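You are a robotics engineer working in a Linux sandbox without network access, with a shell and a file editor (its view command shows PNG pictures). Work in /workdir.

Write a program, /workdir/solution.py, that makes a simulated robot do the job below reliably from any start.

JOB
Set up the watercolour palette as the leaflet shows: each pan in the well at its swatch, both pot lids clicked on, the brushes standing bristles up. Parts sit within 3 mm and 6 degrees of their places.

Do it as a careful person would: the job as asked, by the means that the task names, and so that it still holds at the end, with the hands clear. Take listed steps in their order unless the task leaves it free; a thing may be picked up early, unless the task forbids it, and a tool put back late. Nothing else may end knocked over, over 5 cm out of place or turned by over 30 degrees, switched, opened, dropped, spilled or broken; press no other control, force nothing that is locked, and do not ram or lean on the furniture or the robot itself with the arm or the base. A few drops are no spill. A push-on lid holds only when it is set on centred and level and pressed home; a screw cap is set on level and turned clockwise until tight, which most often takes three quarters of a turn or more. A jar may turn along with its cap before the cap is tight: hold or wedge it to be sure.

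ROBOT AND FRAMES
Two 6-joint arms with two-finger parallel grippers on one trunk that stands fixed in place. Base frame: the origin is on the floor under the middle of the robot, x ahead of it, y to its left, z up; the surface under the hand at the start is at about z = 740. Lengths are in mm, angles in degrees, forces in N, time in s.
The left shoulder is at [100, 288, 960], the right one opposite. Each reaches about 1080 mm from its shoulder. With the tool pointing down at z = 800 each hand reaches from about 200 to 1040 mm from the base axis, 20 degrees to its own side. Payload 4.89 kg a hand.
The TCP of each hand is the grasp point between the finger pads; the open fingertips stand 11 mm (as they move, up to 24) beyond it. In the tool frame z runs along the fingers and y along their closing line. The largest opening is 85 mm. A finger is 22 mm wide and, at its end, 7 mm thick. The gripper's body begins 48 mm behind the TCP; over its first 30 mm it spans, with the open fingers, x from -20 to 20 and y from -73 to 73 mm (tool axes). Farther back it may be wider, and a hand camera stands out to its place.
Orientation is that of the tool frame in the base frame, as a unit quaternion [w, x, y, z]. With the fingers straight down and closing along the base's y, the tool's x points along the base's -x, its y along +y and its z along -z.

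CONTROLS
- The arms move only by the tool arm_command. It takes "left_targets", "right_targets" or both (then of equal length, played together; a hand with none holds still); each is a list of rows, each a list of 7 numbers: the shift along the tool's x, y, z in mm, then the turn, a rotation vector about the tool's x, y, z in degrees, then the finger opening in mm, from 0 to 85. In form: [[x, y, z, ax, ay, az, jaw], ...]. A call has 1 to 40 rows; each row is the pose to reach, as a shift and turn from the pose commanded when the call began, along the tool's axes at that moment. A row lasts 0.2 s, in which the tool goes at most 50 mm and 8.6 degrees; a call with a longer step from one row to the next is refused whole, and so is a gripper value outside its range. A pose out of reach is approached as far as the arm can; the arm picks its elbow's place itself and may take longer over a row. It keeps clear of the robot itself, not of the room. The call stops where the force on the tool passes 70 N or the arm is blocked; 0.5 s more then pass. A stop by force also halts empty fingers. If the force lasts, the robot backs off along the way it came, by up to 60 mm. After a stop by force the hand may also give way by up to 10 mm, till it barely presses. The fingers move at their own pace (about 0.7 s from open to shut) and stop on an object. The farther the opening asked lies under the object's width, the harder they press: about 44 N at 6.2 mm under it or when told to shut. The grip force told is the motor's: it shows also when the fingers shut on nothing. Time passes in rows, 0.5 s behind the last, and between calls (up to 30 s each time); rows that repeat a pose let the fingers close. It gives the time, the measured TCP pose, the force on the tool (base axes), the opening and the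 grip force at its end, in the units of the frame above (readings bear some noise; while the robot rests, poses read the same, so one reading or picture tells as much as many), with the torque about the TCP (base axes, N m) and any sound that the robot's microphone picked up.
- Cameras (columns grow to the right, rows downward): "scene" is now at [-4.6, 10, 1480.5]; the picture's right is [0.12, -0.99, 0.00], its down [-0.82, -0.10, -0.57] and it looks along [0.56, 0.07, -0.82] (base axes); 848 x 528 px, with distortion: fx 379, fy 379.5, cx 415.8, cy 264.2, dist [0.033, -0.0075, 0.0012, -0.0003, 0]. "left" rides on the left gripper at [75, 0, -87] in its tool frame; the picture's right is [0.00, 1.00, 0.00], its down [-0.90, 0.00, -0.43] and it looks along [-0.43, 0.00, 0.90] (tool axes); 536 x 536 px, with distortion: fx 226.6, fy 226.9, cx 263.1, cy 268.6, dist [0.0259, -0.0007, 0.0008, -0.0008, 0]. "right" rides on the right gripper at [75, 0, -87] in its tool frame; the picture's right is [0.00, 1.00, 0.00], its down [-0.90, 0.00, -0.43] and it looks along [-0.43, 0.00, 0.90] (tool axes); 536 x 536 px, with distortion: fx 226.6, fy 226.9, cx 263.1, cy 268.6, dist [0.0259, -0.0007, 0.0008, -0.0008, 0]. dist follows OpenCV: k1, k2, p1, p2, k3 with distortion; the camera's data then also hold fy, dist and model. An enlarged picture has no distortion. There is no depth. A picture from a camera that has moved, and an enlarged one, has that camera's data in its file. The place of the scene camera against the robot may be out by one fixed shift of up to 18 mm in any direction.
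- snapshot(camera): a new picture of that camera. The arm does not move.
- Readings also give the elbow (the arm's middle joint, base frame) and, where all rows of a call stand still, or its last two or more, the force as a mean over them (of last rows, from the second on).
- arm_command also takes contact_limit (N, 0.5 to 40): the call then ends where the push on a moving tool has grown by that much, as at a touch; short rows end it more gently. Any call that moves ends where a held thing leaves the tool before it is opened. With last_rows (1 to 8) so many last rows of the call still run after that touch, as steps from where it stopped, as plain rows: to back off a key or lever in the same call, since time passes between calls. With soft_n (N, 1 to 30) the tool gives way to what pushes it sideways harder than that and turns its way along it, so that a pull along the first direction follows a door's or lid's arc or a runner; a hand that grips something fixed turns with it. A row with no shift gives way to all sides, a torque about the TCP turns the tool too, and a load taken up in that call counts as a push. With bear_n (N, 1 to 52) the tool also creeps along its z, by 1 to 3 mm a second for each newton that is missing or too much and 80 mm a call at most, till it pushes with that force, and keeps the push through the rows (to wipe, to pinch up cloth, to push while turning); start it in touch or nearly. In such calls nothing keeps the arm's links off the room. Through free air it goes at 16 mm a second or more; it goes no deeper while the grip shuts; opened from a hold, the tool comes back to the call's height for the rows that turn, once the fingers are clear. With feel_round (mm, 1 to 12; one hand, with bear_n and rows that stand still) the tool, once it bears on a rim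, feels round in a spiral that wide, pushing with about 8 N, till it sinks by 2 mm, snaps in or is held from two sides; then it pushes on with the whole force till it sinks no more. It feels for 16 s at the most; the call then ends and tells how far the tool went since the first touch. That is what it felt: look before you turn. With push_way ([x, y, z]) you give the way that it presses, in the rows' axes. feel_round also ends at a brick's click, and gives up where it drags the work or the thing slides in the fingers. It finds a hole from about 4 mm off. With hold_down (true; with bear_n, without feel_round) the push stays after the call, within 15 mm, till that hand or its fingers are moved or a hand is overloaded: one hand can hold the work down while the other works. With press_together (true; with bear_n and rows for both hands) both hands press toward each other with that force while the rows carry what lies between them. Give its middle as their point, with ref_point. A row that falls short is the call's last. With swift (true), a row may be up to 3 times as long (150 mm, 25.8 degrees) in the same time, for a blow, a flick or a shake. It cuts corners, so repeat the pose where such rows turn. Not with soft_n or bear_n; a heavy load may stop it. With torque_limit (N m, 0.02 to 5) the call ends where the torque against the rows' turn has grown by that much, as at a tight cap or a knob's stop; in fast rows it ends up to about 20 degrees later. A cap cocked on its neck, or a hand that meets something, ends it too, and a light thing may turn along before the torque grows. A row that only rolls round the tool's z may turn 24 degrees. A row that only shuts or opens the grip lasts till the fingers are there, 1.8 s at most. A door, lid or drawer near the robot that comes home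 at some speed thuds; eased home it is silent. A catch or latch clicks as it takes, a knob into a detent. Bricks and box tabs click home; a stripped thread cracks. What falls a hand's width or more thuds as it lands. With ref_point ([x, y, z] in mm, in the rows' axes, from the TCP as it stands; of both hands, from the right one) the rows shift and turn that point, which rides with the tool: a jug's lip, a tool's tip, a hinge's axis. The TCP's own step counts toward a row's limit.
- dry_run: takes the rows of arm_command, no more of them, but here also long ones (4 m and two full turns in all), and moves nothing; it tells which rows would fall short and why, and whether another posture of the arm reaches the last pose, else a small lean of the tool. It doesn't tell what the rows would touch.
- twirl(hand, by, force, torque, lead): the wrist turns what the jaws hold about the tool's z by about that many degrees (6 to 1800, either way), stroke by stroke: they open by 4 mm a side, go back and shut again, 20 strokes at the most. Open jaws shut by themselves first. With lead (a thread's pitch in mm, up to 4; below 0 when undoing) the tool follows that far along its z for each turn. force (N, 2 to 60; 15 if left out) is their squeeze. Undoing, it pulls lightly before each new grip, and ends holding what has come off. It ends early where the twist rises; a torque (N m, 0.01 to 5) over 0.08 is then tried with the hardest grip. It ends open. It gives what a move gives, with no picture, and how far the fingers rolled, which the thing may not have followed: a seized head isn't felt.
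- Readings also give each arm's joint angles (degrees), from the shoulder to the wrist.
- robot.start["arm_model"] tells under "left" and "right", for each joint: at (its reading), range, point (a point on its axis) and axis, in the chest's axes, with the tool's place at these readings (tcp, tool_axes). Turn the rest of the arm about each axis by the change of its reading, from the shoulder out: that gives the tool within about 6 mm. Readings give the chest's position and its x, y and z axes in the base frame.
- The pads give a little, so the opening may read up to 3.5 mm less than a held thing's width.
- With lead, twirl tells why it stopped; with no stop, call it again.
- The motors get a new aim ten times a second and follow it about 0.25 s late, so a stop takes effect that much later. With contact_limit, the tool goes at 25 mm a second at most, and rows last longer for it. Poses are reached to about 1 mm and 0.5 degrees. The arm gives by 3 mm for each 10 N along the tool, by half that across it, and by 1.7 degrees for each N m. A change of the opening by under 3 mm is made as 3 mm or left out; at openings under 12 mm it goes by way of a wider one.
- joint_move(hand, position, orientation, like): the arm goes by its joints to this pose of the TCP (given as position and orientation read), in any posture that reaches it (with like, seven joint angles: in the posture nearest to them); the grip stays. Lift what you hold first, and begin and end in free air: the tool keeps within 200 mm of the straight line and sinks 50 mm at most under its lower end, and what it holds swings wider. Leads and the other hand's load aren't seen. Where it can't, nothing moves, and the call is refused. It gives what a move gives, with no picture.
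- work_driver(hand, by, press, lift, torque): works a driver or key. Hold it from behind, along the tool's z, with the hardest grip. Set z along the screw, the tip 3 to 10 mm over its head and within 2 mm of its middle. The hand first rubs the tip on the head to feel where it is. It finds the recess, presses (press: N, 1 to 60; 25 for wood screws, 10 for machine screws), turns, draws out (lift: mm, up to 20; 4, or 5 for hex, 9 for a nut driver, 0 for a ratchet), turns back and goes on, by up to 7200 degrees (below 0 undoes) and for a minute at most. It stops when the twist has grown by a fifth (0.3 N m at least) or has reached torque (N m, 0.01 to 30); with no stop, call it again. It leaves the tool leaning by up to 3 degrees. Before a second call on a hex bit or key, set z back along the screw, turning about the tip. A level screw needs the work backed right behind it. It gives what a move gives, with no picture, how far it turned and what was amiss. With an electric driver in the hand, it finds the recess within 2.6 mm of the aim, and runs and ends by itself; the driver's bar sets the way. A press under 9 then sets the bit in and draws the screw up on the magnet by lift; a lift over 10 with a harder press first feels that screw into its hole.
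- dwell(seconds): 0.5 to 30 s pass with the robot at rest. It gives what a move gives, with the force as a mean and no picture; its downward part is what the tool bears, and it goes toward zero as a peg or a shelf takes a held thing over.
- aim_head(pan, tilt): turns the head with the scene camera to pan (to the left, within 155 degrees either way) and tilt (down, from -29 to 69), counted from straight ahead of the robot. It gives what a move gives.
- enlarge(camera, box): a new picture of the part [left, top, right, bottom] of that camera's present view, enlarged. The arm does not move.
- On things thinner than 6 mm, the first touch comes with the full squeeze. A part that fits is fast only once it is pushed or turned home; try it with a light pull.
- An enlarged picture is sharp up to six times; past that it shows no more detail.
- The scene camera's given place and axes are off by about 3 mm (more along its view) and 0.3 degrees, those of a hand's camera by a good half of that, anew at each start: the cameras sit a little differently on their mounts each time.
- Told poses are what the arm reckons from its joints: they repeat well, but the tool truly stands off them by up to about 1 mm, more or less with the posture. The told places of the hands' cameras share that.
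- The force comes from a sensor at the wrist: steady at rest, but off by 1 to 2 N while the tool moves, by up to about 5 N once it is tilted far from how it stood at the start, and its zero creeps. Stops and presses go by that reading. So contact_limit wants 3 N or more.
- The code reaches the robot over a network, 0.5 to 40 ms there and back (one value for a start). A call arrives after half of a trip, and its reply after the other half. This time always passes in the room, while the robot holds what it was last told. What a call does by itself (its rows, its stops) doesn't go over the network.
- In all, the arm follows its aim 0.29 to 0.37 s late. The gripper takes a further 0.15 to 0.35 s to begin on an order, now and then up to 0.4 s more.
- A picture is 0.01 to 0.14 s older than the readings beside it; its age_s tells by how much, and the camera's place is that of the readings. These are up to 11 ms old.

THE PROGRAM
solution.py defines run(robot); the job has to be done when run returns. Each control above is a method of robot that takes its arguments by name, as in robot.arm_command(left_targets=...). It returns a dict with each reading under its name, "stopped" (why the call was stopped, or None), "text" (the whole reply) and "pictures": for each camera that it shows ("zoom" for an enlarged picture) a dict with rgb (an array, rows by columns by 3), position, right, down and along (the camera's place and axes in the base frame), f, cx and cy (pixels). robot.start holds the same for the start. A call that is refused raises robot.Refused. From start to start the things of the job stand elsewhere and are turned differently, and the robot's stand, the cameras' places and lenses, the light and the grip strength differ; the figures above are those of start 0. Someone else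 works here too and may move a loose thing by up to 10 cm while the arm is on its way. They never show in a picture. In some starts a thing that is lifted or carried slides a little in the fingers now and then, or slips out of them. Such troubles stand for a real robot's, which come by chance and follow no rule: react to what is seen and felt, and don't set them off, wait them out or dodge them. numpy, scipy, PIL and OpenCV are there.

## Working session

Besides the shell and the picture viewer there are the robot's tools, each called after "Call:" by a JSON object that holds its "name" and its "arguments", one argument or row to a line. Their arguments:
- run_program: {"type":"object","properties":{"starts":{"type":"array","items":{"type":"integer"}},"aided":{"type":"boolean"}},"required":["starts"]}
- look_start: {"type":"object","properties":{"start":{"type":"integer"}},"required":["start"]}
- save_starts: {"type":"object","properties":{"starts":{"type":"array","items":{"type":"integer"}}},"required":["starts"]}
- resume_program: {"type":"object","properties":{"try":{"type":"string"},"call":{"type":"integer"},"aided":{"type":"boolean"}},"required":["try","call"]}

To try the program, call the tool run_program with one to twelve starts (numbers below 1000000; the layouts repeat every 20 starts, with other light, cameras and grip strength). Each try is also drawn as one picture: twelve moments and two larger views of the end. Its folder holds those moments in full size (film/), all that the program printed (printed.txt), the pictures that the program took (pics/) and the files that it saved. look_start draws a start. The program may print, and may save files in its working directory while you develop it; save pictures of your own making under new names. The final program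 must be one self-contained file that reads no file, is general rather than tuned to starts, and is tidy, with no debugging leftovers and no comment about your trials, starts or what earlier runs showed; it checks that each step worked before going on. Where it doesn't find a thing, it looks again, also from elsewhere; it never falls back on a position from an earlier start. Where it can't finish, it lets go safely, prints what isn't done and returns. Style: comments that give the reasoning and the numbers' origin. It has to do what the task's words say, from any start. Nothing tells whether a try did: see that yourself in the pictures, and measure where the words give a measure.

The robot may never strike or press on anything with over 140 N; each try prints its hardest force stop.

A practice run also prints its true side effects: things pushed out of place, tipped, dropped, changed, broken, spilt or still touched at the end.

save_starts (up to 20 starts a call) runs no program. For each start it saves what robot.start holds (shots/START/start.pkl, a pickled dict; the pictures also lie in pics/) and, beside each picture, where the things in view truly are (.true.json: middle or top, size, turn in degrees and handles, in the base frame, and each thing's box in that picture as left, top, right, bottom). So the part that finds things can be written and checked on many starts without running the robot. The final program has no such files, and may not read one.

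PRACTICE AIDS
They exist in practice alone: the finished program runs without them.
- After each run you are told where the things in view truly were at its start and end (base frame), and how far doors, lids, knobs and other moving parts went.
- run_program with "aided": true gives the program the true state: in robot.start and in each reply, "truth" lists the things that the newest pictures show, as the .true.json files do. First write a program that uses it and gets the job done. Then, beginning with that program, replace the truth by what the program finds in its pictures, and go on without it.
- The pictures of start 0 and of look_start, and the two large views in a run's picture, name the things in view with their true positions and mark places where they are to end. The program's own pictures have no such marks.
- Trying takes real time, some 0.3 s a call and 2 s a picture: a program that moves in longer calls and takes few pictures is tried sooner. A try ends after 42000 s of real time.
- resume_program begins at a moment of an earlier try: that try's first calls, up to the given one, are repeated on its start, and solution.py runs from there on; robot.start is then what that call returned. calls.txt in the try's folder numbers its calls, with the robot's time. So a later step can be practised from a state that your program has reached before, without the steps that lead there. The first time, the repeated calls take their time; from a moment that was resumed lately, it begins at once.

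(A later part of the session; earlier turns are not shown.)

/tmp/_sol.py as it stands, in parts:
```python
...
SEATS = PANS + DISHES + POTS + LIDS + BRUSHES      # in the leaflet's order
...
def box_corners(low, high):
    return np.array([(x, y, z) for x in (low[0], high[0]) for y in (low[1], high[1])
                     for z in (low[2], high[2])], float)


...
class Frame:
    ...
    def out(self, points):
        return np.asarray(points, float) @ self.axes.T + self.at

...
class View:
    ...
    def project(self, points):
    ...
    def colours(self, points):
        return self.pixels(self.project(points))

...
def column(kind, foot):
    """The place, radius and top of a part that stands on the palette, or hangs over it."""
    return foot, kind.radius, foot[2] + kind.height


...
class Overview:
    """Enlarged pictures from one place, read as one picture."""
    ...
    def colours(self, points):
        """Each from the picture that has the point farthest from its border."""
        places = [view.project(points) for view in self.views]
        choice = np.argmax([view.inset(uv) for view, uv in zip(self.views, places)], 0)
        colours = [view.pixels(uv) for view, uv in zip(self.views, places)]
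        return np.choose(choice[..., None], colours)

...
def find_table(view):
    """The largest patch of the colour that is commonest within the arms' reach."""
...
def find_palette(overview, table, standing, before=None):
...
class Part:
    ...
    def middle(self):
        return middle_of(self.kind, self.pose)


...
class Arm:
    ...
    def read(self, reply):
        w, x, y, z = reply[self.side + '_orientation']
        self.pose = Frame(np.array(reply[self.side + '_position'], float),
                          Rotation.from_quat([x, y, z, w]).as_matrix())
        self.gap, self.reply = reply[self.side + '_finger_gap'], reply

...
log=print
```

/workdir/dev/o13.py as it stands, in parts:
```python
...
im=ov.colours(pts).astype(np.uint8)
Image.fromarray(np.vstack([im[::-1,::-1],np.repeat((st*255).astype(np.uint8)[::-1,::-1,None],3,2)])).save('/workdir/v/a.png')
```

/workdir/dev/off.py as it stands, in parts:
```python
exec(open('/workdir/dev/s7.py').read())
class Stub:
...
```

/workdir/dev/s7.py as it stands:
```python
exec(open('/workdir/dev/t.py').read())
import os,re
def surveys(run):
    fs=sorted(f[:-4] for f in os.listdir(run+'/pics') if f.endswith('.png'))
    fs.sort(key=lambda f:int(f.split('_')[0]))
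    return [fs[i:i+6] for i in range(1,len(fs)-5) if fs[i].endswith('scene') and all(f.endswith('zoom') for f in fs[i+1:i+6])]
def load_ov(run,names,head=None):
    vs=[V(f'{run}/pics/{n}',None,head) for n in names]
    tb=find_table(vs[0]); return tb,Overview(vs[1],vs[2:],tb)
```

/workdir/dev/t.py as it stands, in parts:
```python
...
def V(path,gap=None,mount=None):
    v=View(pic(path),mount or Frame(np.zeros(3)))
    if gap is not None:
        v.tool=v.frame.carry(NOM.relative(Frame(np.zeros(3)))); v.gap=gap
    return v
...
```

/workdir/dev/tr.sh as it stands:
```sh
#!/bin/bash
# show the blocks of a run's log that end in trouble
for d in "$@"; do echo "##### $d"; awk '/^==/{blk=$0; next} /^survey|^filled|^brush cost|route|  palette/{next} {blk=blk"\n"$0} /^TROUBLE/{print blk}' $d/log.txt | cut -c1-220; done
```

Call:
{"name": "run_program", "arguments": {
  "starts": [40,41,42,43,44,45,46,47,48,49]
}}

```text
start 40: the program ran to its end; ended at 575 s after 482 calls; force stops 0; side effects: none; picture: runs/036_start40/film.png
truly, at the start (base frame, mm): wooden palette middle [594.0, 126.0, 751.0], turned -85.0 degrees; deep white pan middle [379.0, 334.0, 746.0], turned 24.0 degrees; deep silver pan middle [440.0, 198.0, 746.0], turned -91.0 degrees; deep gold pan middle [442.0, 349.0, 746.0], turned -179.0 degrees; deep copper pan middle [641.0, 349.0, 746.0], turned -64.0 degrees; deep bronze pan middle [455.0, 118.0, 746.0], turned -148.0 degrees; deep red pan middle [405.0, 473.0, 746.0], turned 173.0 degrees; deep pink pan middle [444.0, 292.0, 746.0], turned -66.0 degrees; deep purple pan middle [563.0, 369.0, 746.0], turned 27.0 degrees; deep blue pan middle [371.0, 114.0, 746.0], turned -92.0 degrees; deep teal pan middle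 [495.0, 354.0, 746.0], turned -78.0 degrees; deep green pan middle [437.0, 415.0, 746.0], turned 167.0 degrees; deep black pan middle [561.0, 461.0, 746.0], turned -6.0 degrees; steel water pot middle [667.0, -95.0, 757.0], turned -68.0 degrees; steel water pot middle [447.0, -9.0, 757.0], turned -67.0 degrees; mixing dish middle [371.0, 235.0, 748.0], turned 149.0 degrees
truly, at the end (base frame, mm): wooden palette middle [594.0, 126.0, 751.0], turned -85.0 degrees; deep white pan middle [640.0, 253.0, 763.0], turned 11.0 degrees; deep silver pan middle [645.0, 205.0, 763.0], turned -140.0 degrees; deep gold pan middle [649.0, 158.0, 763.0], turned -154.0 degrees; deep copper pan middle [654.0, 110.0, 763.0], turned -137.0 degrees; deep bronze pan middle [586.0, 248.0, 763.0], turned -135.0 degrees; deep red pan middle [590.0, 200.0, 763.0], turned 77.0 degrees; deep pink pan middle [596.0, 152.0, 763.0], turned -113.0 degrees; deep purple pan middle [600.0, 104.0, 763.0], turned -34.0 degrees; deep blue pan middle [533.0, 243.0, 763.0], turned -79.0 degrees; deep teal pan middle [537.0, 195.0, 763.0], turned -138.0 degrees; deep green pan middle [542.0, 148.0, 763.0], turned 96.0 degrees; deep black pan middle [546.0, 99.0, 763.0], turned -101.0 degrees; steel water pot middle [654.0, 58.0, 774.0], turned -93.0 degrees; steel water pot middle [659.0, 7.0, 774.0], turned -92.0 degrees; mixing dish middle [561.0, 45.0, 765.0], turned 126.0 degrees
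The palette is set up.

start 41: the program ran to its end; ended at 674 s after 526 calls; force stops 0; side effects: none; picture: runs/036_start41/film.png
truly, at the start (base frame, mm): wooden palette middle [761.0, 131.0, 751.0], turned -89.0 degrees; deep white pan middle [568.0, 380.0, 746.0], turned -98.0 degrees; deep silver pan middle [558.0, 166.0, 746.0], turned 34.0 degrees; deep gold pan middle [594.0, 314.0, 746.0], turned -121.0 degrees; deep copper pan middle [813.0, 345.0, 746.0], turned -87.0 degrees; deep bronze pan middle [623.0, 161.0, 746.0], turned 13.0 degrees; deep red pan middle [634.0, 417.0, 746.0], turned -102.0 degrees; deep pink pan middle [588.0, 233.0, 746.0], turned -83.0 degrees; deep purple pan middle [719.0, 327.0, 746.0], turned 9.0 degrees; deep blue pan middle [632.0, 41.0, 746.0], turned -7.0 degrees; deep teal pan middle [660.0, 325.0, 746.0], turned -88.0 degrees; deep green pan middle [634.0, 470.0, 746.0], turned -89.0 degrees; deep black pan middle [822.0, 397.0, 746.0], turned -6.0 degrees; steel water pot middle [789.0, -94.0, 757.0], turned -156.0 degrees; steel water pot middle [674.0, -80.0, 757.0], turned 93.0 degrees; mixing dish middle [614.0, -27.0, 748.0], turned 9.0 degrees
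truly, at the end (base frame, mm): wooden palette middle [761.0, 131.0, 751.0], turned -89.0 degrees; deep white pan middle [817.0, 254.0, 763.0], turned -110.0 degrees; deep silver pan middle [817.0, 206.0, 763.0], turned -26.0 degrees; deep gold pan middle [818.0, 158.0, 763.0], turned 167.0 degrees; deep copper pan middle [819.0, 110.0, 763.0], turned -75.0 degrees; deep bronze pan middle [763.0, 253.0, 763.0], turned 14.0 degrees; deep red pan middle [764.0, 206.0, 763.0], turned -67.0 degrees; deep pink pan middle [764.0, 157.0, 763.0], turned -131.0 degrees; deep purple pan middle [765.0, 110.0, 763.0], turned 9.0 degrees; deep blue pan middle [709.0, 252.0, 763.0], turned -30.0 degrees; deep teal pan middle [710.0, 204.0, 763.0], turned -111.0 degrees; deep green pan middle [710.0, 156.0, 763.0], turned -89.0 degrees; deep black pan middle [711.0, 108.0, 763.0], turned -6.0 degrees; steel water pot middle [817.0, 8.0, 774.0], turned -97.0 degrees; steel water pot middle [816.0, 59.0, 774.0], turned 57.0 degrees; mixing dish middle [722.0, 52.0, 765.0], turned -2.0 degrees
The palette is set up.

start 42: the program ran to its end; ended at 612 s after 498 calls; force stops 0; side effects: none; picture: runs/036_start42/film.png
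truly, at the start (base frame, mm): wooden palette middle [664.0, 122.0, 751.0], turned -87.0 degrees; deep white pan middle [518.0, 378.0, 746.0], turned -155.0 degrees; deep silver pan middle [493.0, 182.0, 746.0], turned -134.0 degrees; deep gold pan middle [420.0, 366.0, 746.0], turned -52.0 degrees; deep copper pan middle [805.0, 330.0, 746.0], turned -95.0 degrees; deep bronze pan middle [420.0, 19.0, 746.0], turned -24.0 degrees; deep red pan middle [628.0, 448.0, 746.0], turned -82.0 degrees; deep pink pan middle [457.0, 266.0, 746.0], turned -38.0 degrees; deep purple pan middle [612.0, 329.0, 746.0], turned -167.0 degrees; deep blue pan middle [478.0, 118.0, 746.0], turned 155.0 degrees; deep teal pan middle [526.0, 275.0, 746.0], turned 47.0 degrees; deep green pan middle [471.0, 474.0, 746.0], turned 28.0 degrees; deep black pan middle [843.0, 395.0, 746.0], turned -3.0 degrees; steel water pot middle [649.0, -73.0, 757.0], turned -84.0 degrees; steel water pot middle [558.0, -117.0, 757.0], turned -24.0 degrees; mixing dish middle [470.0, -138.0, 748.0], turned -84.0 degrees
truly, at the end (base frame, mm): wooden palette middle [664.0, 122.0, 751.0], turned -87.0 degrees; deep white pan middle [716.0, 247.0, 763.0], turned -169.0 degrees; deep silver pan middle [719.0, 199.0, 763.0], turned 167.0 degrees; deep gold pan middle [721.0, 151.0, 763.0], turned -136.0 degrees; deep copper pan middle [723.0, 104.0, 763.0], turned -83.0 degrees; deep bronze pan middle [662.0, 245.0, 763.0], turned -71.0 degrees; deep red pan middle [664.0, 196.0, 763.0], turned 158.0 degrees; deep pink pan middle [667.0, 149.0, 763.0], turned -86.0 degrees; deep purple pan middle [670.0, 101.0, 763.0], turned 144.0 degrees; deep blue pan middle [608.0, 242.0, 763.0], turned 167.0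 degrees; deep teal pan middle [610.0, 194.0, 763.0], turned -2.0 degrees; deep green pan middle [613.0, 146.0, 763.0], turned 42.0 degrees; deep black pan middle [616.0, 98.0, 763.0], turned -3.0 degrees; steel water pot middle [724.0, 1.0, 774.0], turned -83.0 degrees; steel water pot middle [721.0, 52.0, 774.0], turned 25.0 degrees; mixing dish middle [628.0, 42.0, 765.0], turned -36.0 degrees
The palette is set up.

start 43: the program ran to its end; ended at 654 s after 503 calls; force stops 0; side effects: none; picture: runs/036_start43/film.png
truly, at the start (base frame, mm): wooden palette middle [690.0, 123.0, 751.0], turned -90.0 degrees; deep white pan middle [657.0, 393.0, 746.0], turned -57.0 degrees; deep silver pan middle [497.0, 217.0, 746.0], turned 81.0 degrees; deep gold pan middle [457.0, 290.0, 746.0], turned 157.0 degrees; deep copper pan middle [795.0, 308.0, 746.0], turned -85.0 degrees; deep bronze pan middle [471.0, -41.0, 746.0], turned 74.0 degrees; deep red pan middle [784.0, 471.0, 746.0], turned 69.0 degrees; deep pink pan middle [545.0, 159.0, 746.0], turned -179.0 degrees; deep purple pan middle [716.0, 358.0, 746.0], turned -81.0 degrees; deep blue pan middle [536.0, 76.0, 746.0], turned 62.0 degrees; deep teal pan middle [554.0, 335.0, 746.0], turned 15.0 degrees; deep green pan middle [631.0, 519.0, 746.0], turned -121.0 degrees; deep black pan middle [773.0, 394.0, 746.0], turned 64.0 degrees; steel water pot middle [838.0, -106.0, 757.0], turned -120.0 degrees; steel water pot middle [542.0, 6.0, 757.0], turned -45.0 degrees; mixing dish middle [576.0, -203.0, 748.0], turned 86.0 degrees
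truly, at the end (base frame, mm): wooden palette middle [690.0, 123.0, 751.0], turned -90.0 degrees; deep white pan middle [748.0, 245.0, 763.0], turned -94.0 degrees; deep silver pan middle [748.0, 197.0, 763.0], turned 21.0 degrees; deep gold pan middle [748.0, 149.0, 763.0], turned -165.0 degrees; deep copper pan middle [748.0, 101.0, 763.0], turned -156.0 degrees; deep bronze pan middle [695.0, 245.0, 763.0], turned 98.0 degrees; deep red pan middle [695.0, 197.0, 763.0], turned 58.0 degrees; deep pink pan middle [694.0, 149.0, 763.0], turned 144.0 degrees; deep purple pan middle [694.0, 101.0, 763.0], turned -141.0 degrees; deep blue pan middle [640.0, 245.0, 763.0], turned 87.0 degrees; deep teal pan middle [640.0, 197.0, 763.0], turned -33.0 degrees; deep green pan middle [640.0, 149.0, 763.0], turned -146.0 degrees; deep black pan middle [640.0, 101.0, 763.0], turned 64.0 degrees; steel water pot middle [744.0, -2.0, 774.0], turned -120.0 degrees; steel water pot middle [744.0, 50.0, 774.0], turned -9.0 degrees; mixing dish middle [651.0, 45.0, 765.0], turned 158.0 degrees
gold pan: the fingers did not close on it
The palette is set up.

start 44: the program ran to its end; ended at 601 s after 496 calls; force stops 0; side effects: none; picture: runs/036_start44/film.png
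truly, at the start (base frame, mm): wooden palette middle [601.0, 126.0, 751.0], turned -94.0 degrees; deep white pan middle [465.0, 462.0, 746.0], turned 150.0 degrees; deep silver pan middle [431.0, 300.0, 746.0], turned 73.0 degrees; deep gold pan middle [354.0, 317.0, 746.0], turned -152.0 degrees; deep copper pan middle [634.0, 354.0, 746.0], turned -97.0 degrees; deep bronze pan middle [369.0, 162.0, 746.0], turned -127.0 degrees; deep red pan middle [606.0, 483.0, 746.0], turned -8.0 degrees; deep pink pan middle [460.0, 168.0, 746.0], turned -20.0 degrees; deep purple pan middle [458.0, 238.0, 746.0], turned -114.0 degrees; deep blue pan middle [444.0, 92.0, 746.0], turned -62.0 degrees; deep teal pan middle [574.0, 387.0, 746.0], turned -126.0 degrees; deep green pan middle [412.0, 400.0, 746.0], turned 133.0 degrees; deep black pan middle [706.0, 446.0, 746.0], turned 44.0 degrees; steel water pot middle [625.0, -86.0, 757.0], turned 84.0 degrees; steel water pot middle [533.0, -92.0, 757.0], turned -89.0 degrees; mixing dish middle [401.0, -37.0, 748.0], turned 61.0 degrees
truly, at the end (base frame, mm): wooden palette middle [601.0, 126.0, 751.0], turned -94.0 degrees; deep white pan middle [668.0, 243.0, 763.0], turned 65.0 degrees; deep silver pan middle [664.0, 196.0, 763.0], turned 13.0 degrees; deep gold pan middle [661.0, 148.0, 763.0], turned -105.0 degrees; deep copper pan middle [658.0, 100.0, 763.0], turned -49.0 degrees; deep bronze pan middle [615.0, 247.0, 763.0], turned -114.0 degrees; deep red pan middle [611.0, 199.0, 763.0], turned -19.0 degrees; deep pink pan middle [607.0, 152.0, 763.0], turned -20.0 degrees; deep purple pan middle [603.0, 104.0, 763.0], turned -53.0 degrees; deep blue pan middle [560.0, 251.0, 763.0], turned -50.0 degrees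; deep teal pan middle [557.0, 204.0, 763.0], turned 161.0 degrees; deep green pan middle [553.0, 156.0, 763.0], turned 157.0 degrees; deep black pan middle [550.0, 108.0, 763.0], turned -53.0 degrees; steel water pot middle [646.0, -2.0, 774.0], turned 119.0 degrees; steel water pot middle [649.0, 49.0, 774.0], turned -65.0 degrees; mixing dish middle [555.0, 51.0, 765.0], turned 50.0 degrees
The palette is set up.

start 45: the program ran to its end; ended at 667 s after 545 calls; force stops 0; side effects: none; picture: runs/036_start45/film.png
truly, at the start (base frame, mm): wooden palette middle [665.0, 177.0, 751.0], turned -91.0 degrees; deep white pan middle [543.0, 450.0, 746.0], turned 114.0 degrees; deep silver pan middle [496.0, 123.0, 746.0], turned 41.0 degrees; deep gold pan middle [497.0, 376.0, 746.0], turned -157.0 degrees; deep copper pan middle [692.0, 375.0, 746.0], turned 58.0 degrees; deep bronze pan middle [507.0, 185.0, 746.0], turned 72.0 degrees; deep red pan middle [642.0, 462.0, 746.0], turned 122.0 degrees; deep pink pan middle [492.0, 276.0, 746.0], turned -94.0 degrees; deep purple pan middle [609.0, 384.0, 746.0], turned -114.0 degrees; deep blue pan middle [413.0, 155.0, 746.0], turned 27.0 degrees; deep teal pan middle [555.0, 378.0, 746.0], turned -90.0 degrees; deep green pan middle [430.0, 464.0, 746.0], turned 21.0 degrees; deep black pan middle [798.0, 523.0, 746.0], turned 5.0 degrees; steel water pot middle [728.0, -17.0, 757.0], turned -64.0 degrees; steel water pot middle [516.0, 62.0, 757.0], turned -98.0 degrees; mixing dish middle [580.0, -183.0, 748.0], turned -116.0 degrees
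truly, at the end (base frame, mm): wooden palette middle [665.0, 177.0, 751.0], turned -91.0 degrees; deep white pan middle [725.0, 298.0, 763.0], turned 103.0 degrees; deep silver pan middle [724.0, 250.0, 763.0], turned 29.0 degrees; deep gold pan middle [724.0, 202.0, 763.0], turned -97.0 degrees; deep copper pan middle [723.0, 154.0, 763.0], turned 82.0 degrees; deep bronze pan middle [671.0, 298.0, 763.0], turned 83.0 degrees; deep red pan middle [671.0, 251.0, 763.0], turned 27.0 degrees; deep pink pan middle [670.0, 203.0, 763.0], turned -47.0 degrees; deep purple pan middle [669.0, 155.0, 763.0], turned -78.0 degrees; deep blue pan middle [617.0, 300.0, 763.0], turned 52.0 degrees; deep teal pan middle [616.0, 252.0, 763.0], turned -54.0 degrees; deep green pan middle [616.0, 204.0, 763.0], turned 46.0 degrees; deep black pan middle [615.0, 156.0, 763.0], turned 6.0 degrees; steel water pot middle [718.0, 103.0, 774.0], turned -62.0 degrees; steel water pot middle [717.0, 53.0, 774.0], turned -148.0 degrees; mixing dish middle [624.0, 100.0, 765.0], turned -128.0 degrees
outer lid: it does not go into its place
The palette is set up.

start 46: the program ran to its end; ended at 651 s after 515 calls; force stops 0; side effects: none; picture: runs/036_start46/film.png
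truly, at the start (base frame, mm): wooden palette middle [708.0, 99.0, 751.0], turned -89.0 degrees; deep white pan middle [671.0, 393.0, 746.0], turned -115.0 degrees; deep silver pan middle [521.0, 205.0, 746.0], turned -161.0 degrees; deep gold pan middle [538.0, 375.0, 746.0], turned -108.0 degrees; deep copper pan middle [836.0, 243.0, 746.0], turned -94.0 degrees; deep bronze pan middle [518.0, -20.0, 746.0], turned 42.0 degrees; deep red pan middle [750.0, 513.0, 746.0], turned -64.0 degrees; deep pink pan middle [543.0, 264.0, 746.0], turned 160.0 degrees; deep purple pan middle [776.0, 297.0, 746.0], turned -55.0 degrees; deep blue pan middle [518.0, 122.0, 746.0], turned -21.0 degrees; deep teal pan middle [648.0, 298.0, 746.0], turned 118.0 degrees; deep green pan middle [629.0, 484.0, 746.0], turned -131.0 degrees; deep black pan middle [854.0, 441.0, 746.0], turned -42.0 degrees; steel water pot middle [849.0, -63.0, 757.0], turned -69.0 degrees; steel water pot middle [772.0, -93.0, 757.0], turned -97.0 degrees; mixing dish middle [816.0, -230.0, 748.0], turned 76.0 degrees
truly, at the end (base frame, mm): wooden palette middle [708.0, 99.0, 751.0], turned -89.0 degrees; deep white pan middle [764.0, 222.0, 763.0], turned -163.0 degrees; deep silver pan middle [765.0, 173.0, 763.0], turned -113.0 degrees; deep gold pan middle [766.0, 126.0, 763.0], turned -156.0 degrees; deep copper pan middle [767.0, 78.0, 763.0], turned -166.0 degrees; deep bronze pan middle [710.0, 221.0, 763.0], turned 66.0 degrees; deep red pan middle [711.0, 173.0, 763.0], turned -89.0 degrees; deep pink pan middle [712.0, 125.0, 763.0], turned 112.0 degrees; deep purple pan middle [713.0, 77.0, 763.0], turned -54.0 degrees; deep blue pan middle [656.0, 219.0, 763.0], turned -8.0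 degrees; deep teal pan middle [657.0, 172.0, 763.0], turned 70.0 degrees; deep green pan middle [657.0, 124.0, 763.0], turned -143.0 degrees; deep black pan middle [659.0, 76.0, 763.0], turned -17.0 degrees; steel water pot middle [765.0, -24.0, 774.0], turned -8.0 degrees; steel water pot middle [764.0, 27.0, 774.0], turned -98.0 degrees; mixing dish middle [670.0, 20.0, 765.0], turned 148.0 degrees
gold pan: it is not where it was seen
The palette is set up.

start 47: the program ran to its end; ended at 694 s after 532 calls; force stops 0; side effects: none; picture: runs/036_start47/film.png
truly, at the start (base frame, mm): wooden palette middle [634.0, 184.0, 751.0], turned -87.0 degrees; deep white pan middle [609.0, 518.0, 746.0], turned -151.0 degrees; deep silver pan middle [496.0, 296.0, 746.0], turned -115.0 degrees; deep gold pan middle [502.0, 414.0, 746.0], turned -108.0 degrees; deep copper pan middle [738.0, 396.0, 746.0], turned 109.0 degrees; deep bronze pan middle [501.0, 10.0, 746.0], turned 141.0 degrees; deep red pan middle [608.0, 444.0, 746.0], turned -91.0 degrees; deep pink pan middle [421.0, 313.0, 746.0], turned -40.0 degrees; deep purple pan middle [639.0, 378.0, 746.0], turned -87.0 degrees; deep blue pan middle [498.0, 72.0, 746.0], turned 101.0 degrees; deep teal pan middle [556.0, 396.0, 746.0], turned -96.0 degrees; deep green pan middle [536.0, 562.0, 746.0], turned -64.0 degrees; deep black pan middle [701.0, 492.0, 746.0], turned 160.0 degrees; steel water pot middle [703.0, -37.0, 757.0], turned -52.0 degrees; steel water pot middle [623.0, -38.0, 757.0], turned -98.0 degrees; mixing dish middle [465.0, 207.0, 748.0], turned 23.0 degrees
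truly, at the end (base frame, mm): wooden palette middle [634.0, 184.0, 751.0], turned -87.0 degrees; deep white pan middle [685.0, 309.0, 763.0], turned 137.0 degrees; deep silver pan middle [688.0, 262.0, 763.0], turned 173.0 degrees; deep gold pan middle [690.0, 214.0, 763.0], turned -48.0 degrees; deep copper pan middle [694.0, 166.0, 763.0], turned 25.0 degrees; deep bronze pan middle [631.0, 306.0, 763.0], turned -171.0 degrees; deep red pan middle [634.0, 259.0, 763.0], turned -150.0 degrees; deep pink pan middle [637.0, 210.0, 763.0], turned -89.0 degrees; deep purple pan middle [639.0, 163.0, 763.0], turned -98.0 degrees; deep blue pan middle [577.0, 303.0, 763.0], turned 125.0 degrees; deep teal pan middle [580.0, 255.0, 763.0], turned -156.0 degrees; deep green pan middle [583.0, 208.0, 763.0], turned -77.0 degrees; deep black pan middle [586.0, 160.0, 763.0], turned 64.0 degrees; steel water pot middle [695.0, 63.0, 774.0], turned -88.0 degrees; steel water pot middle [693.0, 114.0, 774.0], turned -62.0 degrees; mixing dish middle [599.0, 105.0, 765.0], turned -1.0 degrees
The palette is set up.

start 48: the program ran to its end; ended at 638 s after 510 calls; force stops 0; side effects: none; picture: runs/036_start48/film.png
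truly, at the start (base frame, mm): wooden palette middle [641.0, 118.0, 751.0], turned -89.0 degrees; deep white pan middle [663.0, 403.0, 746.0], turned 18.0 degrees; deep silver pan middle [381.0, 281.0, 746.0], turned 65.0 degrees; deep gold pan middle [491.0, 410.0, 746.0], turned -104.0 degrees; deep copper pan middle [719.0, 313.0, 746.0], turned -65.0 degrees; deep bronze pan middle [496.0, 29.0, 746.0], turned 98.0 degrees; deep red pan middle [552.0, 485.0, 746.0], turned 56.0 degrees; deep pink pan middle [439.0, 156.0, 746.0], turned -96.0 degrees; deep purple pan middle [615.0, 319.0, 746.0], turned -118.0 degrees; deep blue pan middle [499.0, 113.0, 746.0], turned -33.0 degrees; deep teal pan middle [464.0, 313.0, 746.0], turned 26.0 degrees; deep green pan middle [435.0, 490.0, 746.0], turned -12.0 degrees; deep black pan middle [773.0, 436.0, 746.0], turned 8.0 degrees; steel water pot middle [708.0, -92.0, 757.0], turned -38.0 degrees; steel water pot middle [620.0, -93.0, 757.0], turned 133.0 degrees; mixing dish middle [412.0, -212.0, 748.0], turned -63.0 degrees
truly, at the end (base frame, mm): wooden palette middle [641.0, 118.0, 751.0], turned -89.0 degrees; deep white pan middle [697.0, 241.0, 763.0], turned -43.0 degrees; deep silver pan middle [698.0, 192.0, 763.0], turned -8.0 degrees; deep gold pan middle [699.0, 145.0, 763.0], turned -68.0 degrees; deep copper pan middle [699.0, 97.0, 763.0], turned -42.0 degrees; deep bronze pan middle [643.0, 240.0, 763.0], turned 108.0 degrees; deep red pan middle [644.0, 191.0, 763.0], turned 44.0 degrees; deep pink pan middle [644.0, 144.0, 763.0], turned -97.0 degrees; deep purple pan middle [645.0, 95.0, 763.0], turned -166.0 degrees; deep blue pan middle [590.0, 239.0, 763.0], turned -21.0 degrees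; deep teal pan middle [590.0, 191.0, 763.0], turned -21.0 degrees; deep green pan middle [590.0, 143.0, 763.0], turned -12.0 degrees; deep black pan middle [591.0, 95.0, 763.0], turned 32.0 degrees; steel water pot middle [696.0, -6.0, 774.0], turned 22.0 degrees; steel water pot middle [696.0, 45.0, 774.0], turned 158.0 degrees; mixing dish middle [602.0, 39.0, 765.0], turned -3.0 degrees
pink pan: the fingers did not close on it
The palette is set up.

start 49: the program ran to its end; ended at 747 s after 561 calls; force stops 0; side effects: none; picture: runs/036_start49/film.png
truly, at the start (base frame, mm): wooden palette middle [695.0, 170.0, 751.0], turned -90.0 degrees; deep white pan middle [667.0, 568.0, 746.0], turned 11.0 degrees; deep silver pan middle [556.0, 324.0, 746.0], turned -177.0 degrees; deep gold pan middle [543.0, 465.0, 746.0], turned 26.0 degrees; deep copper pan middle [822.0, 364.0, 746.0], turned 73.0 degrees; deep bronze pan middle [536.0, 163.0, 746.0], turned 90.0 degrees; deep red pan middle [769.0, 450.0, 746.0], turned 14.0 degrees; deep pink pan middle [479.0, 300.0, 746.0], turned -124.0 degrees; deep purple pan middle [703.0, 403.0, 746.0], turned 142.0 degrees; deep blue pan middle [472.0, 135.0, 746.0], turned -49.0 degrees; deep teal pan middle [632.0, 444.0, 746.0], turned -47.0 degrees; deep green pan middle [600.0, 545.0, 746.0], turned 142.0 degrees; deep black pan middle [724.0, 519.0, 746.0], turned 89.0 degrees; steel water pot middle [762.0, -41.0, 757.0], turned 11.0 degrees; steel water pot middle [695.0, -35.0, 757.0], turned -163.0 degrees; mixing dish middle [485.0, -189.0, 748.0], turned 142.0 degrees
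truly, at the end (base frame, mm): wooden palette middle [695.0, 171.0, 751.0], turned -90.0 degrees; deep white pan middle [754.0, 293.0, 763.0], turned -62.0 degrees; deep silver pan middle [753.0, 244.0, 763.0], turned 123.0 degrees; deep gold pan middle [754.0, 197.0, 763.0], turned 75.0 degrees; deep copper pan middle [754.0, 149.0, 763.0], turned 49.0 degrees; deep bronze pan middle [700.0, 292.0, 763.0], turned 101.0 degrees; deep red pan middle [700.0, 245.0, 763.0], turned -72.0 degrees; deep pink pan middle [700.0, 197.0, 763.0], turned -75.0 degrees; deep purple pan middle [700.0, 149.0, 763.0], turned 180.0 degrees; deep blue pan middle [646.0, 293.0, 763.0], turned -26.0 degrees; deep teal pan middle [646.0, 245.0, 763.0], turned -12.0 degrees; deep green pan middle [646.0, 196.0, 763.0], turned 142.0 degrees; deep black pan middle [645.0, 149.0, 763.0], turned 100.0 degrees; steel water pot middle [749.0, 47.0, 774.0], turned -50.0 degrees; steel water pot middle [750.0, 97.0, 774.0], turned -129.0 degrees; mixing dish middle [656.0, 93.0, 765.0], turned -158.0 degrees
The palette is set up.
```

```bash
cd /workdir; cat > dev/ends.py <<'EOF'
# the palette as the last survey of each run shows it, and the lid and brush lines of the log
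exec(open('/workdir/dev/s7.py').read())
import sys
tiles=[]
for run in sys.argv[1:]:
    sv=surveys(run); views=[V(f'{run}/pics/{n}') for n in sv[-1]]
    tb=find_table(views[0]); ov=Overview(views[1],views[2:],tb)
    pal=find_palette(ov,tb,[column(s.kind,np.array(s.place)) for s in SEATS]).pose
    v=ov.whole
    uv=v.project(pal.out(box_corners((-155,-92,-22),(155,92,0)).tolist()+[(132,-8,118),(124,54,40)]))
    lo=np.maximum(uv.min(0)-6,0).astype(int); hi=(uv.max(0)+6).astype(int)
    # render from the sharper tiles, along the whole view's rays
    u,w=np.meshgrid(np.linspace(lo[0],hi[0],480),np.linspace(lo[1],hi[1],330))
    rays=np.stack([(u-v.middle[0])/v.focal[0],(w-v.middle[1])/v.focal[1],np.ones_like(u)],-1)*800
    im=ov.colours(v.frame.out(rays)).astype(np.uint8).copy()
    cv2.putText(im,run.split('_')[-1],(4,18),0,0.6,(255,0,255),2); tiles.append(im)
    if os.path.exists(run+'/log.txt'):
        L=open(run+'/log.txt').read().split('\n== '); last={}
        for blk in L[1:]:
            name=re.match(r'(\D+) ',blk).group(1)
            c=re.findall(r'check \[(.*?)\] \[(.*?)\]',blk)
            if ('lid' in name or 'brush' in name) and c:
                off=np.array(c[-1][0].split(),float); t=np.array(c[-1][1].split(),float)
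                last[name]='%s%s off %.1f z %.1f tilt %.1f'%(name,' SNAP'*('snap' in blk),np.hypot(*off[:2]),off[2],t[0])
        print(run.split('_')[-1],' | '.join(last.values()))
while len(tiles)%3: tiles.append(np.zeros_like(tiles[0]))
Image.fromarray(np.vstack([np.hstack(tiles[i:i+3]) for i in range(0,len(tiles),3)])).save('/workdir/v/a.png')
EOF
python dev/ends.py runs/036_start4*; dev/tr.sh runs/036_start4{3,5,8} runs/033_start6 | grep -v "^cost" | grep -B22 "#####\|does not go\|did not close" | grep -v dropped | cut -c1-170 | head -90
```

```text
start40 inner lid SNAP off 0.8 z 0.3 tilt 0.3 | outer lid SNAP off 0.3 z 0.5 tilt 0.1 | red brush off 0.2 z 0.0 tilt 0.3 | blue brush off 0.2 z 0.0 tilt 0.5
start41 inner lid SNAP off 0.6 z 0.5 tilt 0.2 | outer lid SNAP off 0.7 z 0.4 tilt 0.3 | red brush off 0.4 z 0.0 tilt 0.2 | blue brush off 0.1 z 0.0 tilt 0.3
start42 inner lid SNAP off 0.4 z 0.3 tilt 0.1 | outer lid SNAP off 0.4 z 0.5 tilt 0.4 | red brush off 0.2 z -0.0 tilt 0.3 | blue brush off 0.1 z -0.0 tilt 1.0
start43 inner lid SNAP off 0.7 z 0.5 tilt 0.5 | outer lid SNAP off 0.5 z 0.6 tilt 0.8 | red brush off 0.2 z -0.0 tilt 0.4 | blue brush off 0.1 z -0.0 tilt 0.2
start44 inner lid SNAP off 0.9 z 0.1 tilt 0.2 | outer lid SNAP off 1.1 z 0.2 tilt 0.3 | red brush off 0.3 z -0.0 tilt 0.2 | blue brush off 0.1 z -0.0 tilt 0.3
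start45 inner lid SNAP off 0.6 z 0.5 tilt 0.1 | outer lid off 0.7 z 0.3 tilt 0.2 | red brush off 0.1 z -0.0 tilt 0.3 | blue brush off 0.2 z -0.0 tilt 0.4
start46 inner lid SNAP off 0.7 z 0.2 tilt 0.3 | outer lid SNAP off 0.7 z 0.3 tilt 0.2 | red brush off 0.1 z 0.0 tilt 0.3 | blue brush off 0.2 z -0.0 tilt 0.3
start47 inner lid SNAP off 1.0 z 0.6 tilt 0.1 | outer lid SNAP off 0.4 z 0.6 tilt 0.2 | red brush off 0.2 z -0.0 tilt 0.3 | blue brush off 0.1 z -0.0 tilt 0.4
start48 inner lid SNAP off 0.5 z 0.2 tilt 0.0 | outer lid SNAP off 0.3 z 0.4 tilt 0.5 | red brush off 0.1 z -0.0 tilt 0.4 | blue brush off 0.1 z -0.0 tilt 0.4
start49 inner lid SNAP off 0.2 z 0.7 tilt 0.2 | outer lid off 0.4 z 0.1 tilt 0.6 | red brush off 0.2 z -0.0 tilt 0.5 | blue brush off 0.1 z -0.0 tilt 0.6
##### runs/036_start43
== gold pan 78.1 101
plan left lean 0 yaw [  0. -72.] cost 0.88 from [457. 290. 740.] 0 0 to [748.13 149.23 757.5 ]
  located [457.21 290.33 740.18] off [0.21 0.33 0.18] [  0.11   0.98 164.  ]
  down [ 0.49 -0.23 -0.38] None
  gripped 26.4 0.0 [-0.2, 0.0, 0.3]
TROUBLE the fingers did not close on it
##### runs/036_start45
== outer lid 469.7 563
plan right lean 0 yaw [24. 48.] cost 1.85 from [598.72 -95.13 740.  ] 0 0 to [716.59  51.57 782.5 ]
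calibrated right [ 0.06  1.39  0.47  0.05 -0.08 -0.03  0.52 -0.4  -0.01] 1.71
  located [601.76 -94.55 739.3 ] off [ 3.04  0.58 -0.7 ] [ 0.06  0.86 97.  ]
  down [-0.16  0.05  0.14] None
  gripped 40.3 28.1 [-0.2, 0.6, 0.7]
  slid? 0.6 [-0.05  0.25 25.39] 0.8 0.57
  held [ 0.16  0.3  25.07] moved [-0.34  0.07 -0.27] [ 0.17  0.6  80.  ]
  lowered [0.24 0.72 8.61] [0.03 1.12 7.81] [-0.4, 0.3, 1.0]
  slid? 0.66 [ 0.29  0.22 25.08] 0.1 0.66
  held [ 0.41  0.24 24.91] moved [-0.12 -0.22  0.16] [ 0.32  0.66 76.  ]
  lowered [0.21 0.52 8.2 ] [0.41 0.52 8.3 ] [-0.2, 0.1, 1.4]
  slid? 0.6 [ 0.16  0.55 24.85] 0.4 0.6
  held [ 0.23  0.56 24.75] moved [-0.12  0.35  0.16] [ 0.55  0.6  80.  ]
  lowered [0.66 0.07 9.03] [-0.01 -0.4   8.13] [-0.1, 0.2, 1.0]
  slid? 0.66 [ 0.33  0.43 24.95] 0.4 0.66
  held [ 0.41  0.44 24.82] moved [-0.03 -0.22 -0.07] [ 0.3   0.66 80.  ]
  lowered [0.25 0.42 9.12] [-0.35  0.21  8.23] [-0.1, 0.2, 0.7]
TROUBLE it does not go into its place
##### runs/036_start48
== pink pan 192.5 247
plan left lean 0 yaw [-12. -48.] cost 1.16 from [440. 158. 740.] 0 0 to [644.53 144.48 757.5 ]
  located [439.99 156.71 740.62] off [-0.01 -1.29  0.62] [  0.04   0.99 164.  ]
  down [-0.09  0.39  0.28] None
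  gripped 25.6 0.1 [0.9, -0.2, -0.4]
TROUBLE the fingers did not close on it
##### runs/033_start6
--
== outer lid 751.0 861
plan right lean 0 yaw [12. 60.] cost 2.17 from [845.5 -30.  740. ] 0 0 to [765.67 -24.88 782.5 ]
  uneven 0.021
  located [832.3  -28.85 739.86] off [-13.2    1.15  -0.14] [ 0.2   0.97 96.  ]
plan right lean 0 yaw [ 8. 60.] cost 2.15 from [832.3  -28.85 739.86] 0 0 to [765.67 -24.88 782.5 ]
  uneven 0.023
  located [832.36 -28.75 739.82] off [ 0.06  0.1  -0.04] [ 0.1   0.88 97.  ]
  down [ 0.04 -0.95 -0.28] None
  gripped 40.4 28.7 [0.0, -1.0, -0.2]
  slid? 0.61 [-4.18  0.48 22.79] 0.5 0.61
  held [-4.1   0.47 22.7 ] moved [1.6  3.69 1.68] [ 0.54  0.61 73.  ]
  lowered [-0.43  0.5   4.42] [-0.46  0.44  4.43] [0.1, -0.2, 0.1]
  slid? 0.61 [-1.    0.62 19.43] 0.6 0.76
  held [-1.    0.62 19.43] moved [-1.65 -2.63  3.28] [ 0.59  0.76 78.  ]
  lowered [ 0.02 -0.01  7.84] [0.03 0.49 7.74] [-0.3, -0.2, 0.1]
  slid? 0.75 [-0.73 -0.02 19.54] 0.3 0.77
  held [-0.38  0.03 19.15] moved [ 0.21 -0.83  0.28] [ 0.29  0.75 73.  ]
  lowered [-0.23  0.6   7.97] [-0.04  0.29  7.97] [-0.1, -1.0, 0.8]
  slid? 0.74 [-1.    0.58 19.51] 0.9 0.76
  held [-0.83  0.6  19.33] moved [-0.27  0.67 -0.18] [ 0.65  0.74 78.  ]
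  lowered [-0.03  0.42  7.93] [0.1  0.59 7.93] [0.1, -0.4, 0.3]
TROUBLE it does not go into its place
```

View /workdir/v/a.png

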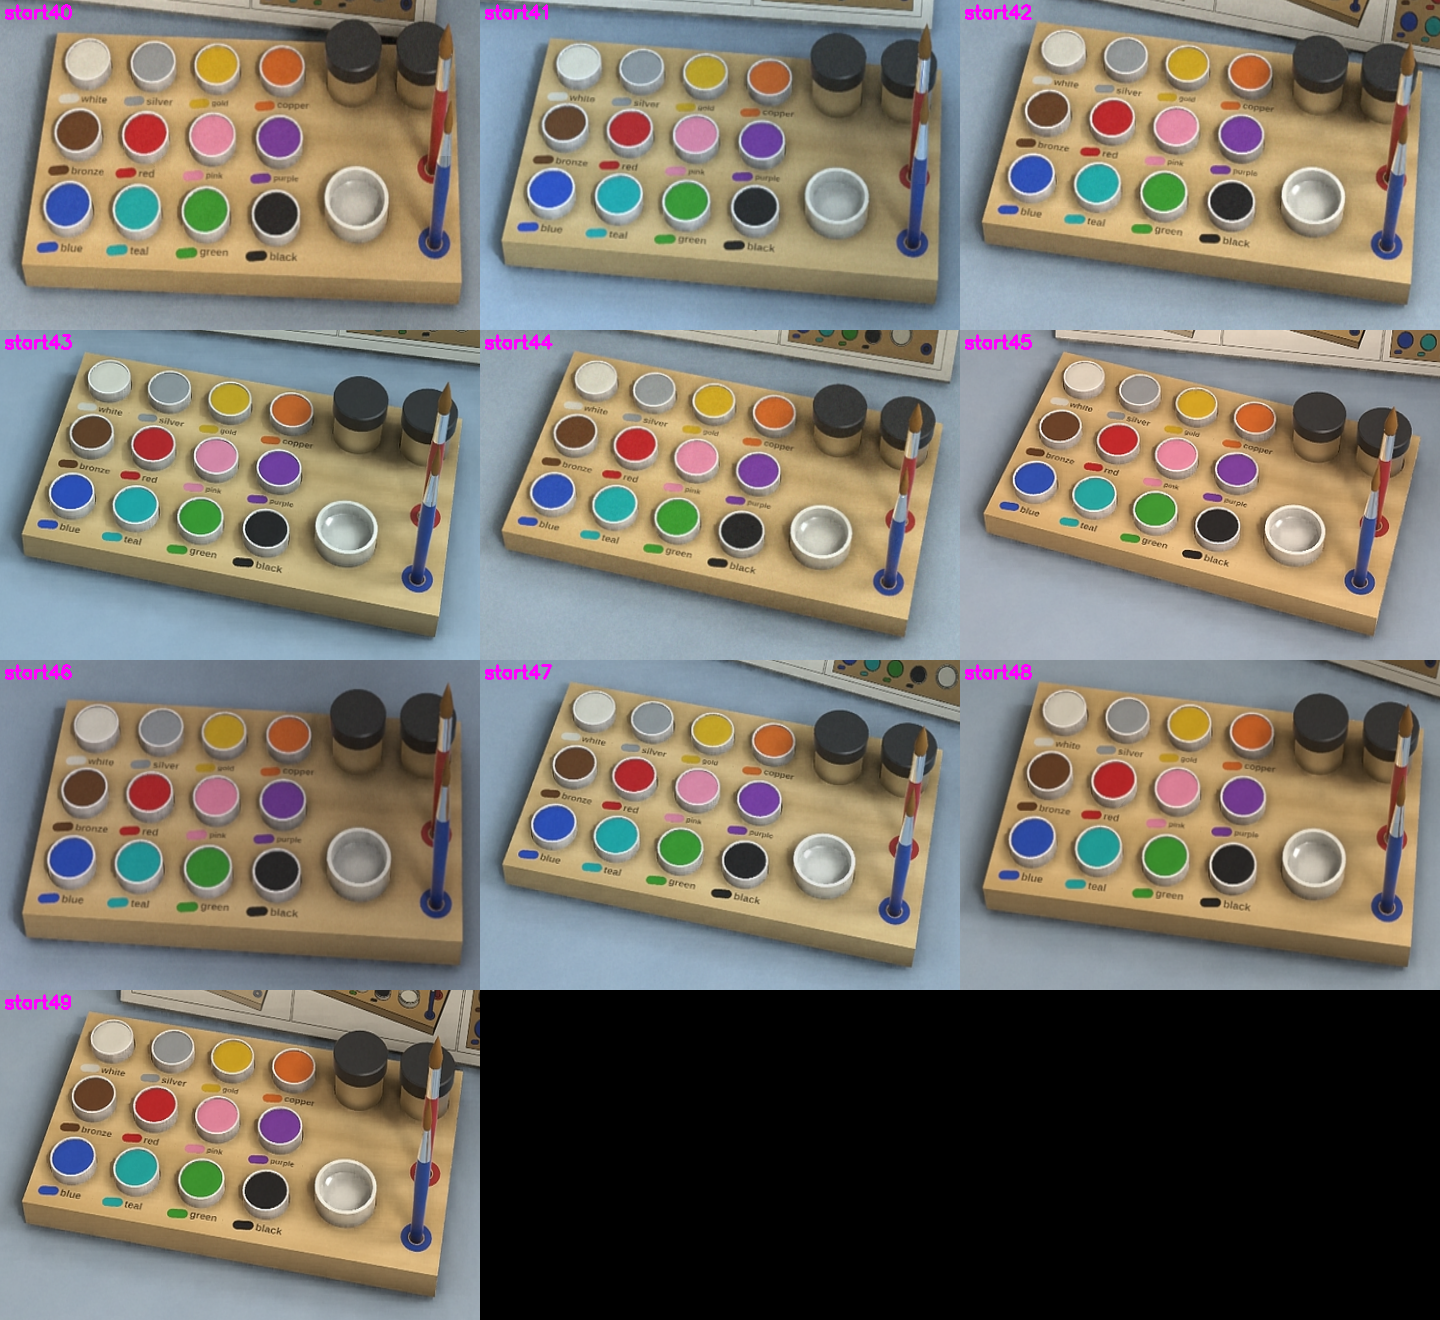

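```bash
cd /workdir && for r in 45 49; do echo "#### $r"; awk '/^==/{p=($0~/outer (lid|pot)/)} p' runs/036_start$r/log.txt | grep -v "^cost\|brush cost\|route\|^survey\|slid?" | cut -c1-150; done | sed -n 1,120p
```

```text
#### 45
== outer pot 400.1 474
plan left lean 0 yaw [-24. -72.] cost 0.9 from [515.45  62.49 740.  ] 0 0 to [716.73  51.67 757.5 ]
  located [516.28  62.29 740.13] off [ 0.84 -0.2   0.13] [  0.04   0.91 186.  ]
  down [ 0.02  0.61 -0.03] None
  gripped 35.6 28.1 [0.9, -0.5, 0.5]
  held [ 0.49  1.   37.27] moved [ 0.74  0.96 -0.59] [  0.59   0.94 156.  ]
  palette [665.37 176.93 762.29] [-90.87   0.09   1.    82.  ]
  lowered [-0.57 -0.04  0.38] [-0.67 -0.14 -0.12] [0.7, 0.4, -0.3]
  palette [665.3  176.79 762.29] [-90.82   0.16   1.    96.  ]
  check [-0.25  0.2  -0.27] [   0.31 -179.16    1.    128.  ]
== outer lid 469.7 563
plan right lean 0 yaw [24. 48.] cost 1.85 from [598.72 -95.13 740.  ] 0 0 to [716.59  51.57 782.5 ]
  palette [665.36 177.45 762.11] [-91.24   0.2    0.88 512.  ]
  palette [664.58 176.8  761.87] [-91.2    0.19   0.88 532.  ]
  palette [664.93 175.28 762.17] [-91.26   0.1    0.81 592.  ]
calibrated right [ 0.06  1.39  0.47  0.05 -0.08 -0.03  0.52 -0.4  -0.01] 1.71
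  located [601.76 -94.55 739.3 ] off [ 3.04  0.58 -0.7 ] [ 0.06  0.86 97.  ]
  down [-0.16  0.05  0.14] None
  gripped 40.3 28.1 [-0.2, 0.6, 0.7]
  held [ 0.16  0.3  25.07] moved [-0.34  0.07 -0.27] [ 0.17  0.6  80.  ]
  palette [665.77 177.58 762.28] [-91.31   0.03   0.67  84.  ]
  lowered [0.24 0.72 8.61] [0.03 1.12 7.81] [-0.4, 0.3, 1.0]
  held [ 0.41  0.24 24.91] moved [-0.12 -0.22  0.16] [ 0.32  0.66 76.  ]
  palette [666.   177.76 761.99] [-91.36   0.09   0.67  84.  ]
  lowered [0.21 0.52 8.2 ] [0.41 0.52 8.3 ] [-0.2, 0.1, 1.4]
  held [ 0.23  0.56 24.75] moved [-0.12  0.35  0.16] [ 0.55  0.6  80.  ]
  palette [665.9  177.8  762.08] [-91.37   0.14   0.66  83.  ]
  lowered [0.66 0.07 9.03] [-0.01 -0.4   8.13] [-0.1, 0.2, 1.0]
  held [ 0.41  0.44 24.82] moved [-0.03 -0.22 -0.07] [ 0.3   0.66 80.  ]
  palette [665.88 177.7  762.03] [-91.37   0.15   0.71  84.  ]
  lowered [0.25 0.42 9.12] [-0.35  0.21  8.23] [-0.1, 0.2, 0.7]
TROUBLE it does not go into its place
== outer lid 469.7 658
plan left lean 0 yaw [-36. -48.] cost 1.93 from [599.72 -95.13 740.  ] 0 0 to [716.59  51.62 782.5 ]
  uneven 0.029
  located [602.35 -95.34 739.57] off [ 2.63 -0.21 -0.43] [ 0.06  0.84 98.  ]
  down [-0.55 -0.16 -0.23] None
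  gripped 40.9 27.9 [1.3, 0.4, 0.5]
  held [-0.31  0.61 24.38] moved [0.43 0.44 0.05] [ 0.11  0.77 82.  ]
  palette [665.15 176.76 762.06] [-90.89   0.08   1.    92.  ]
  lowered [-0.17  0.34  2.02] [-0.43  0.12  8.62] [0.6, 0.1, 3.0]
  palette [665.29 176.83 762.18] [-90.82   0.12   1.    80.  ]
  check [-0.03  0.41  1.79] [  0.17 173.54   0.87  97.  ]
   touch [0.14 0.19 0.51] [1.0, 0.5, 1.1] 
   15 [0.23 0.6  0.01] [0.2, 1.8, 13.7] 
   27 [ 0.44  1.04 -0.59] [-1.8, 3.3, 26.6] 
  REPLY 569.3 snap None [718.4  52.2 817.7] 0.0
   39 [ 0.37  0.69 -1.49] [-5.3, 3.3, 39.7] snap
  palette [665.29 176.76 762.28] [-90.79   0.15   1.    79.  ]
  check [-0.29 -0.11  0.6 ] [  0.15 167.18   0.88  97.  ]
== outer lid 608.1 752
plan left lean 0 yaw [48.] cost 1.4 from [716.5   51.78 782.5 ] 0 0 to None
  palette [664.99 176.8  762.26] [-90.85   0.07   0.91  97.  ]
  check [-0.72 -0.17  0.36] [ 0.18 53.8   0.87 97.  ]
== outer lid 617.8 801
plan left lean 0 yaw [48.] cost 1.4 from [716.38  51.65 782.5 ] 0 0 to None
  palette [665.06 176.66 762.34] [-90.86   0.06   0.87  97.  ]
  check [-0.73 -0.14  0.31] [ 0.25 74.74  0.85 97.  ]
#### 49
== outer pot 373.6 534
plan left lean 0 yaw [-12. -72.] cost 1.12 from [758.89 -40.23 740.  ] 0 0 to [747.6   46.88 757.5 ]
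  located [761.78 -40.43 740.38] off [ 2.89 -0.2   0.38] [  0.04   0.94 185.  ]
  down [0.22 0.33 0.32] None
  gripped 35.8 23.6 [-0.1, 0.4, 0.7]
  held [ 0.92  0.64 37.13] moved [ 0.36  0.98 -0.1 ] [  0.3    0.97 162.  ]
  palette [694.78 170.97 762.62] [-90.16   0.14   1.    77.  ]
  lowered [-0.01  0.24  0.64] [-0.    0.04  0.04] [-0.8, 0.5, 0.6]
  palette [694.58 171.15 762.78] [-90.12   0.26   1.    95.  ]
  check [ 0.13 -0.26 -0.14] [  0.28 147.69   1.   128.  ]
== outer lid 516.5 627
plan right lean 0 yaw [-12.  48.] cost 1.97 from [ 593.71 -155.21  740.  ] 0 0 to [747.42  46.74 782.5 ]
  located [ 597.06 -154.47  739.29] off [ 3.35  0.74 -0.71] [ 0.19  0.87 97.  ]
  down [-0.66  1.27  0.25] None
  gripped 40.6 23.6 [-1.3, 0.8, 1.1]
  held [-0.83  0.37 24.42] moved [-0.36  0.15  0.49] [ 0.63  0.71 80.  ]
  palette [695.27 171.33 761.97] [-90.14   0.02   0.82  84.  ]
  lowered [-0.57 -0.04  2.21] [-0.3   0.43  8.3 ] [-0.7, 0.1, 3.2]
  palette [695.41 171.59 762.29] [-90.24   0.23   0.84  95.  ]
  check [-0.76 -0.05  1.48] [  0.69 106.56   0.81  98.  ]
   touch [-0.38  0.02  0.42] [-1.2, 0.4, 0.6] 
   15 [-0.42  0.71  0.01] [-1.0, 1.7, 14.3] 
  REPLY 550.6 snap None [749.8  49.5 817.6] 0.0
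   27 [-0.83  0.94 -1.29] [-3.7, -1.6, 27.0] snap
  palette [695.43 171.71 762.65] [-90.2    0.44   0.86  96.  ]
  check [-0.44  0.05  0.26] [  0.75 130.08   0.82  97.  ]
== outer lid 653.6 789
plan right lean 0 yaw [60.] cost 1.44 from [747.05  46.69 782.5 ] 0 0 to None
  palette [695.3  171.68 762.6 ] [-90.23   0.39   0.85  98.  ]
  check [-0.55  0.03  0.04] [ 0.53 88.63  0.76 98.  ]
== outer lid 728.1 870
plan right lean 0 yaw [48.] cost 1.44 from [746.9   46.66 782.5 ] 0 0 to None
  palette [695.6  171.63 762.6 ] [-90.23   0.27   0.87  93.  ]
  check [-0.43 -0.02  0.13] [  0.59 122.43   0.79  97.  ]
```

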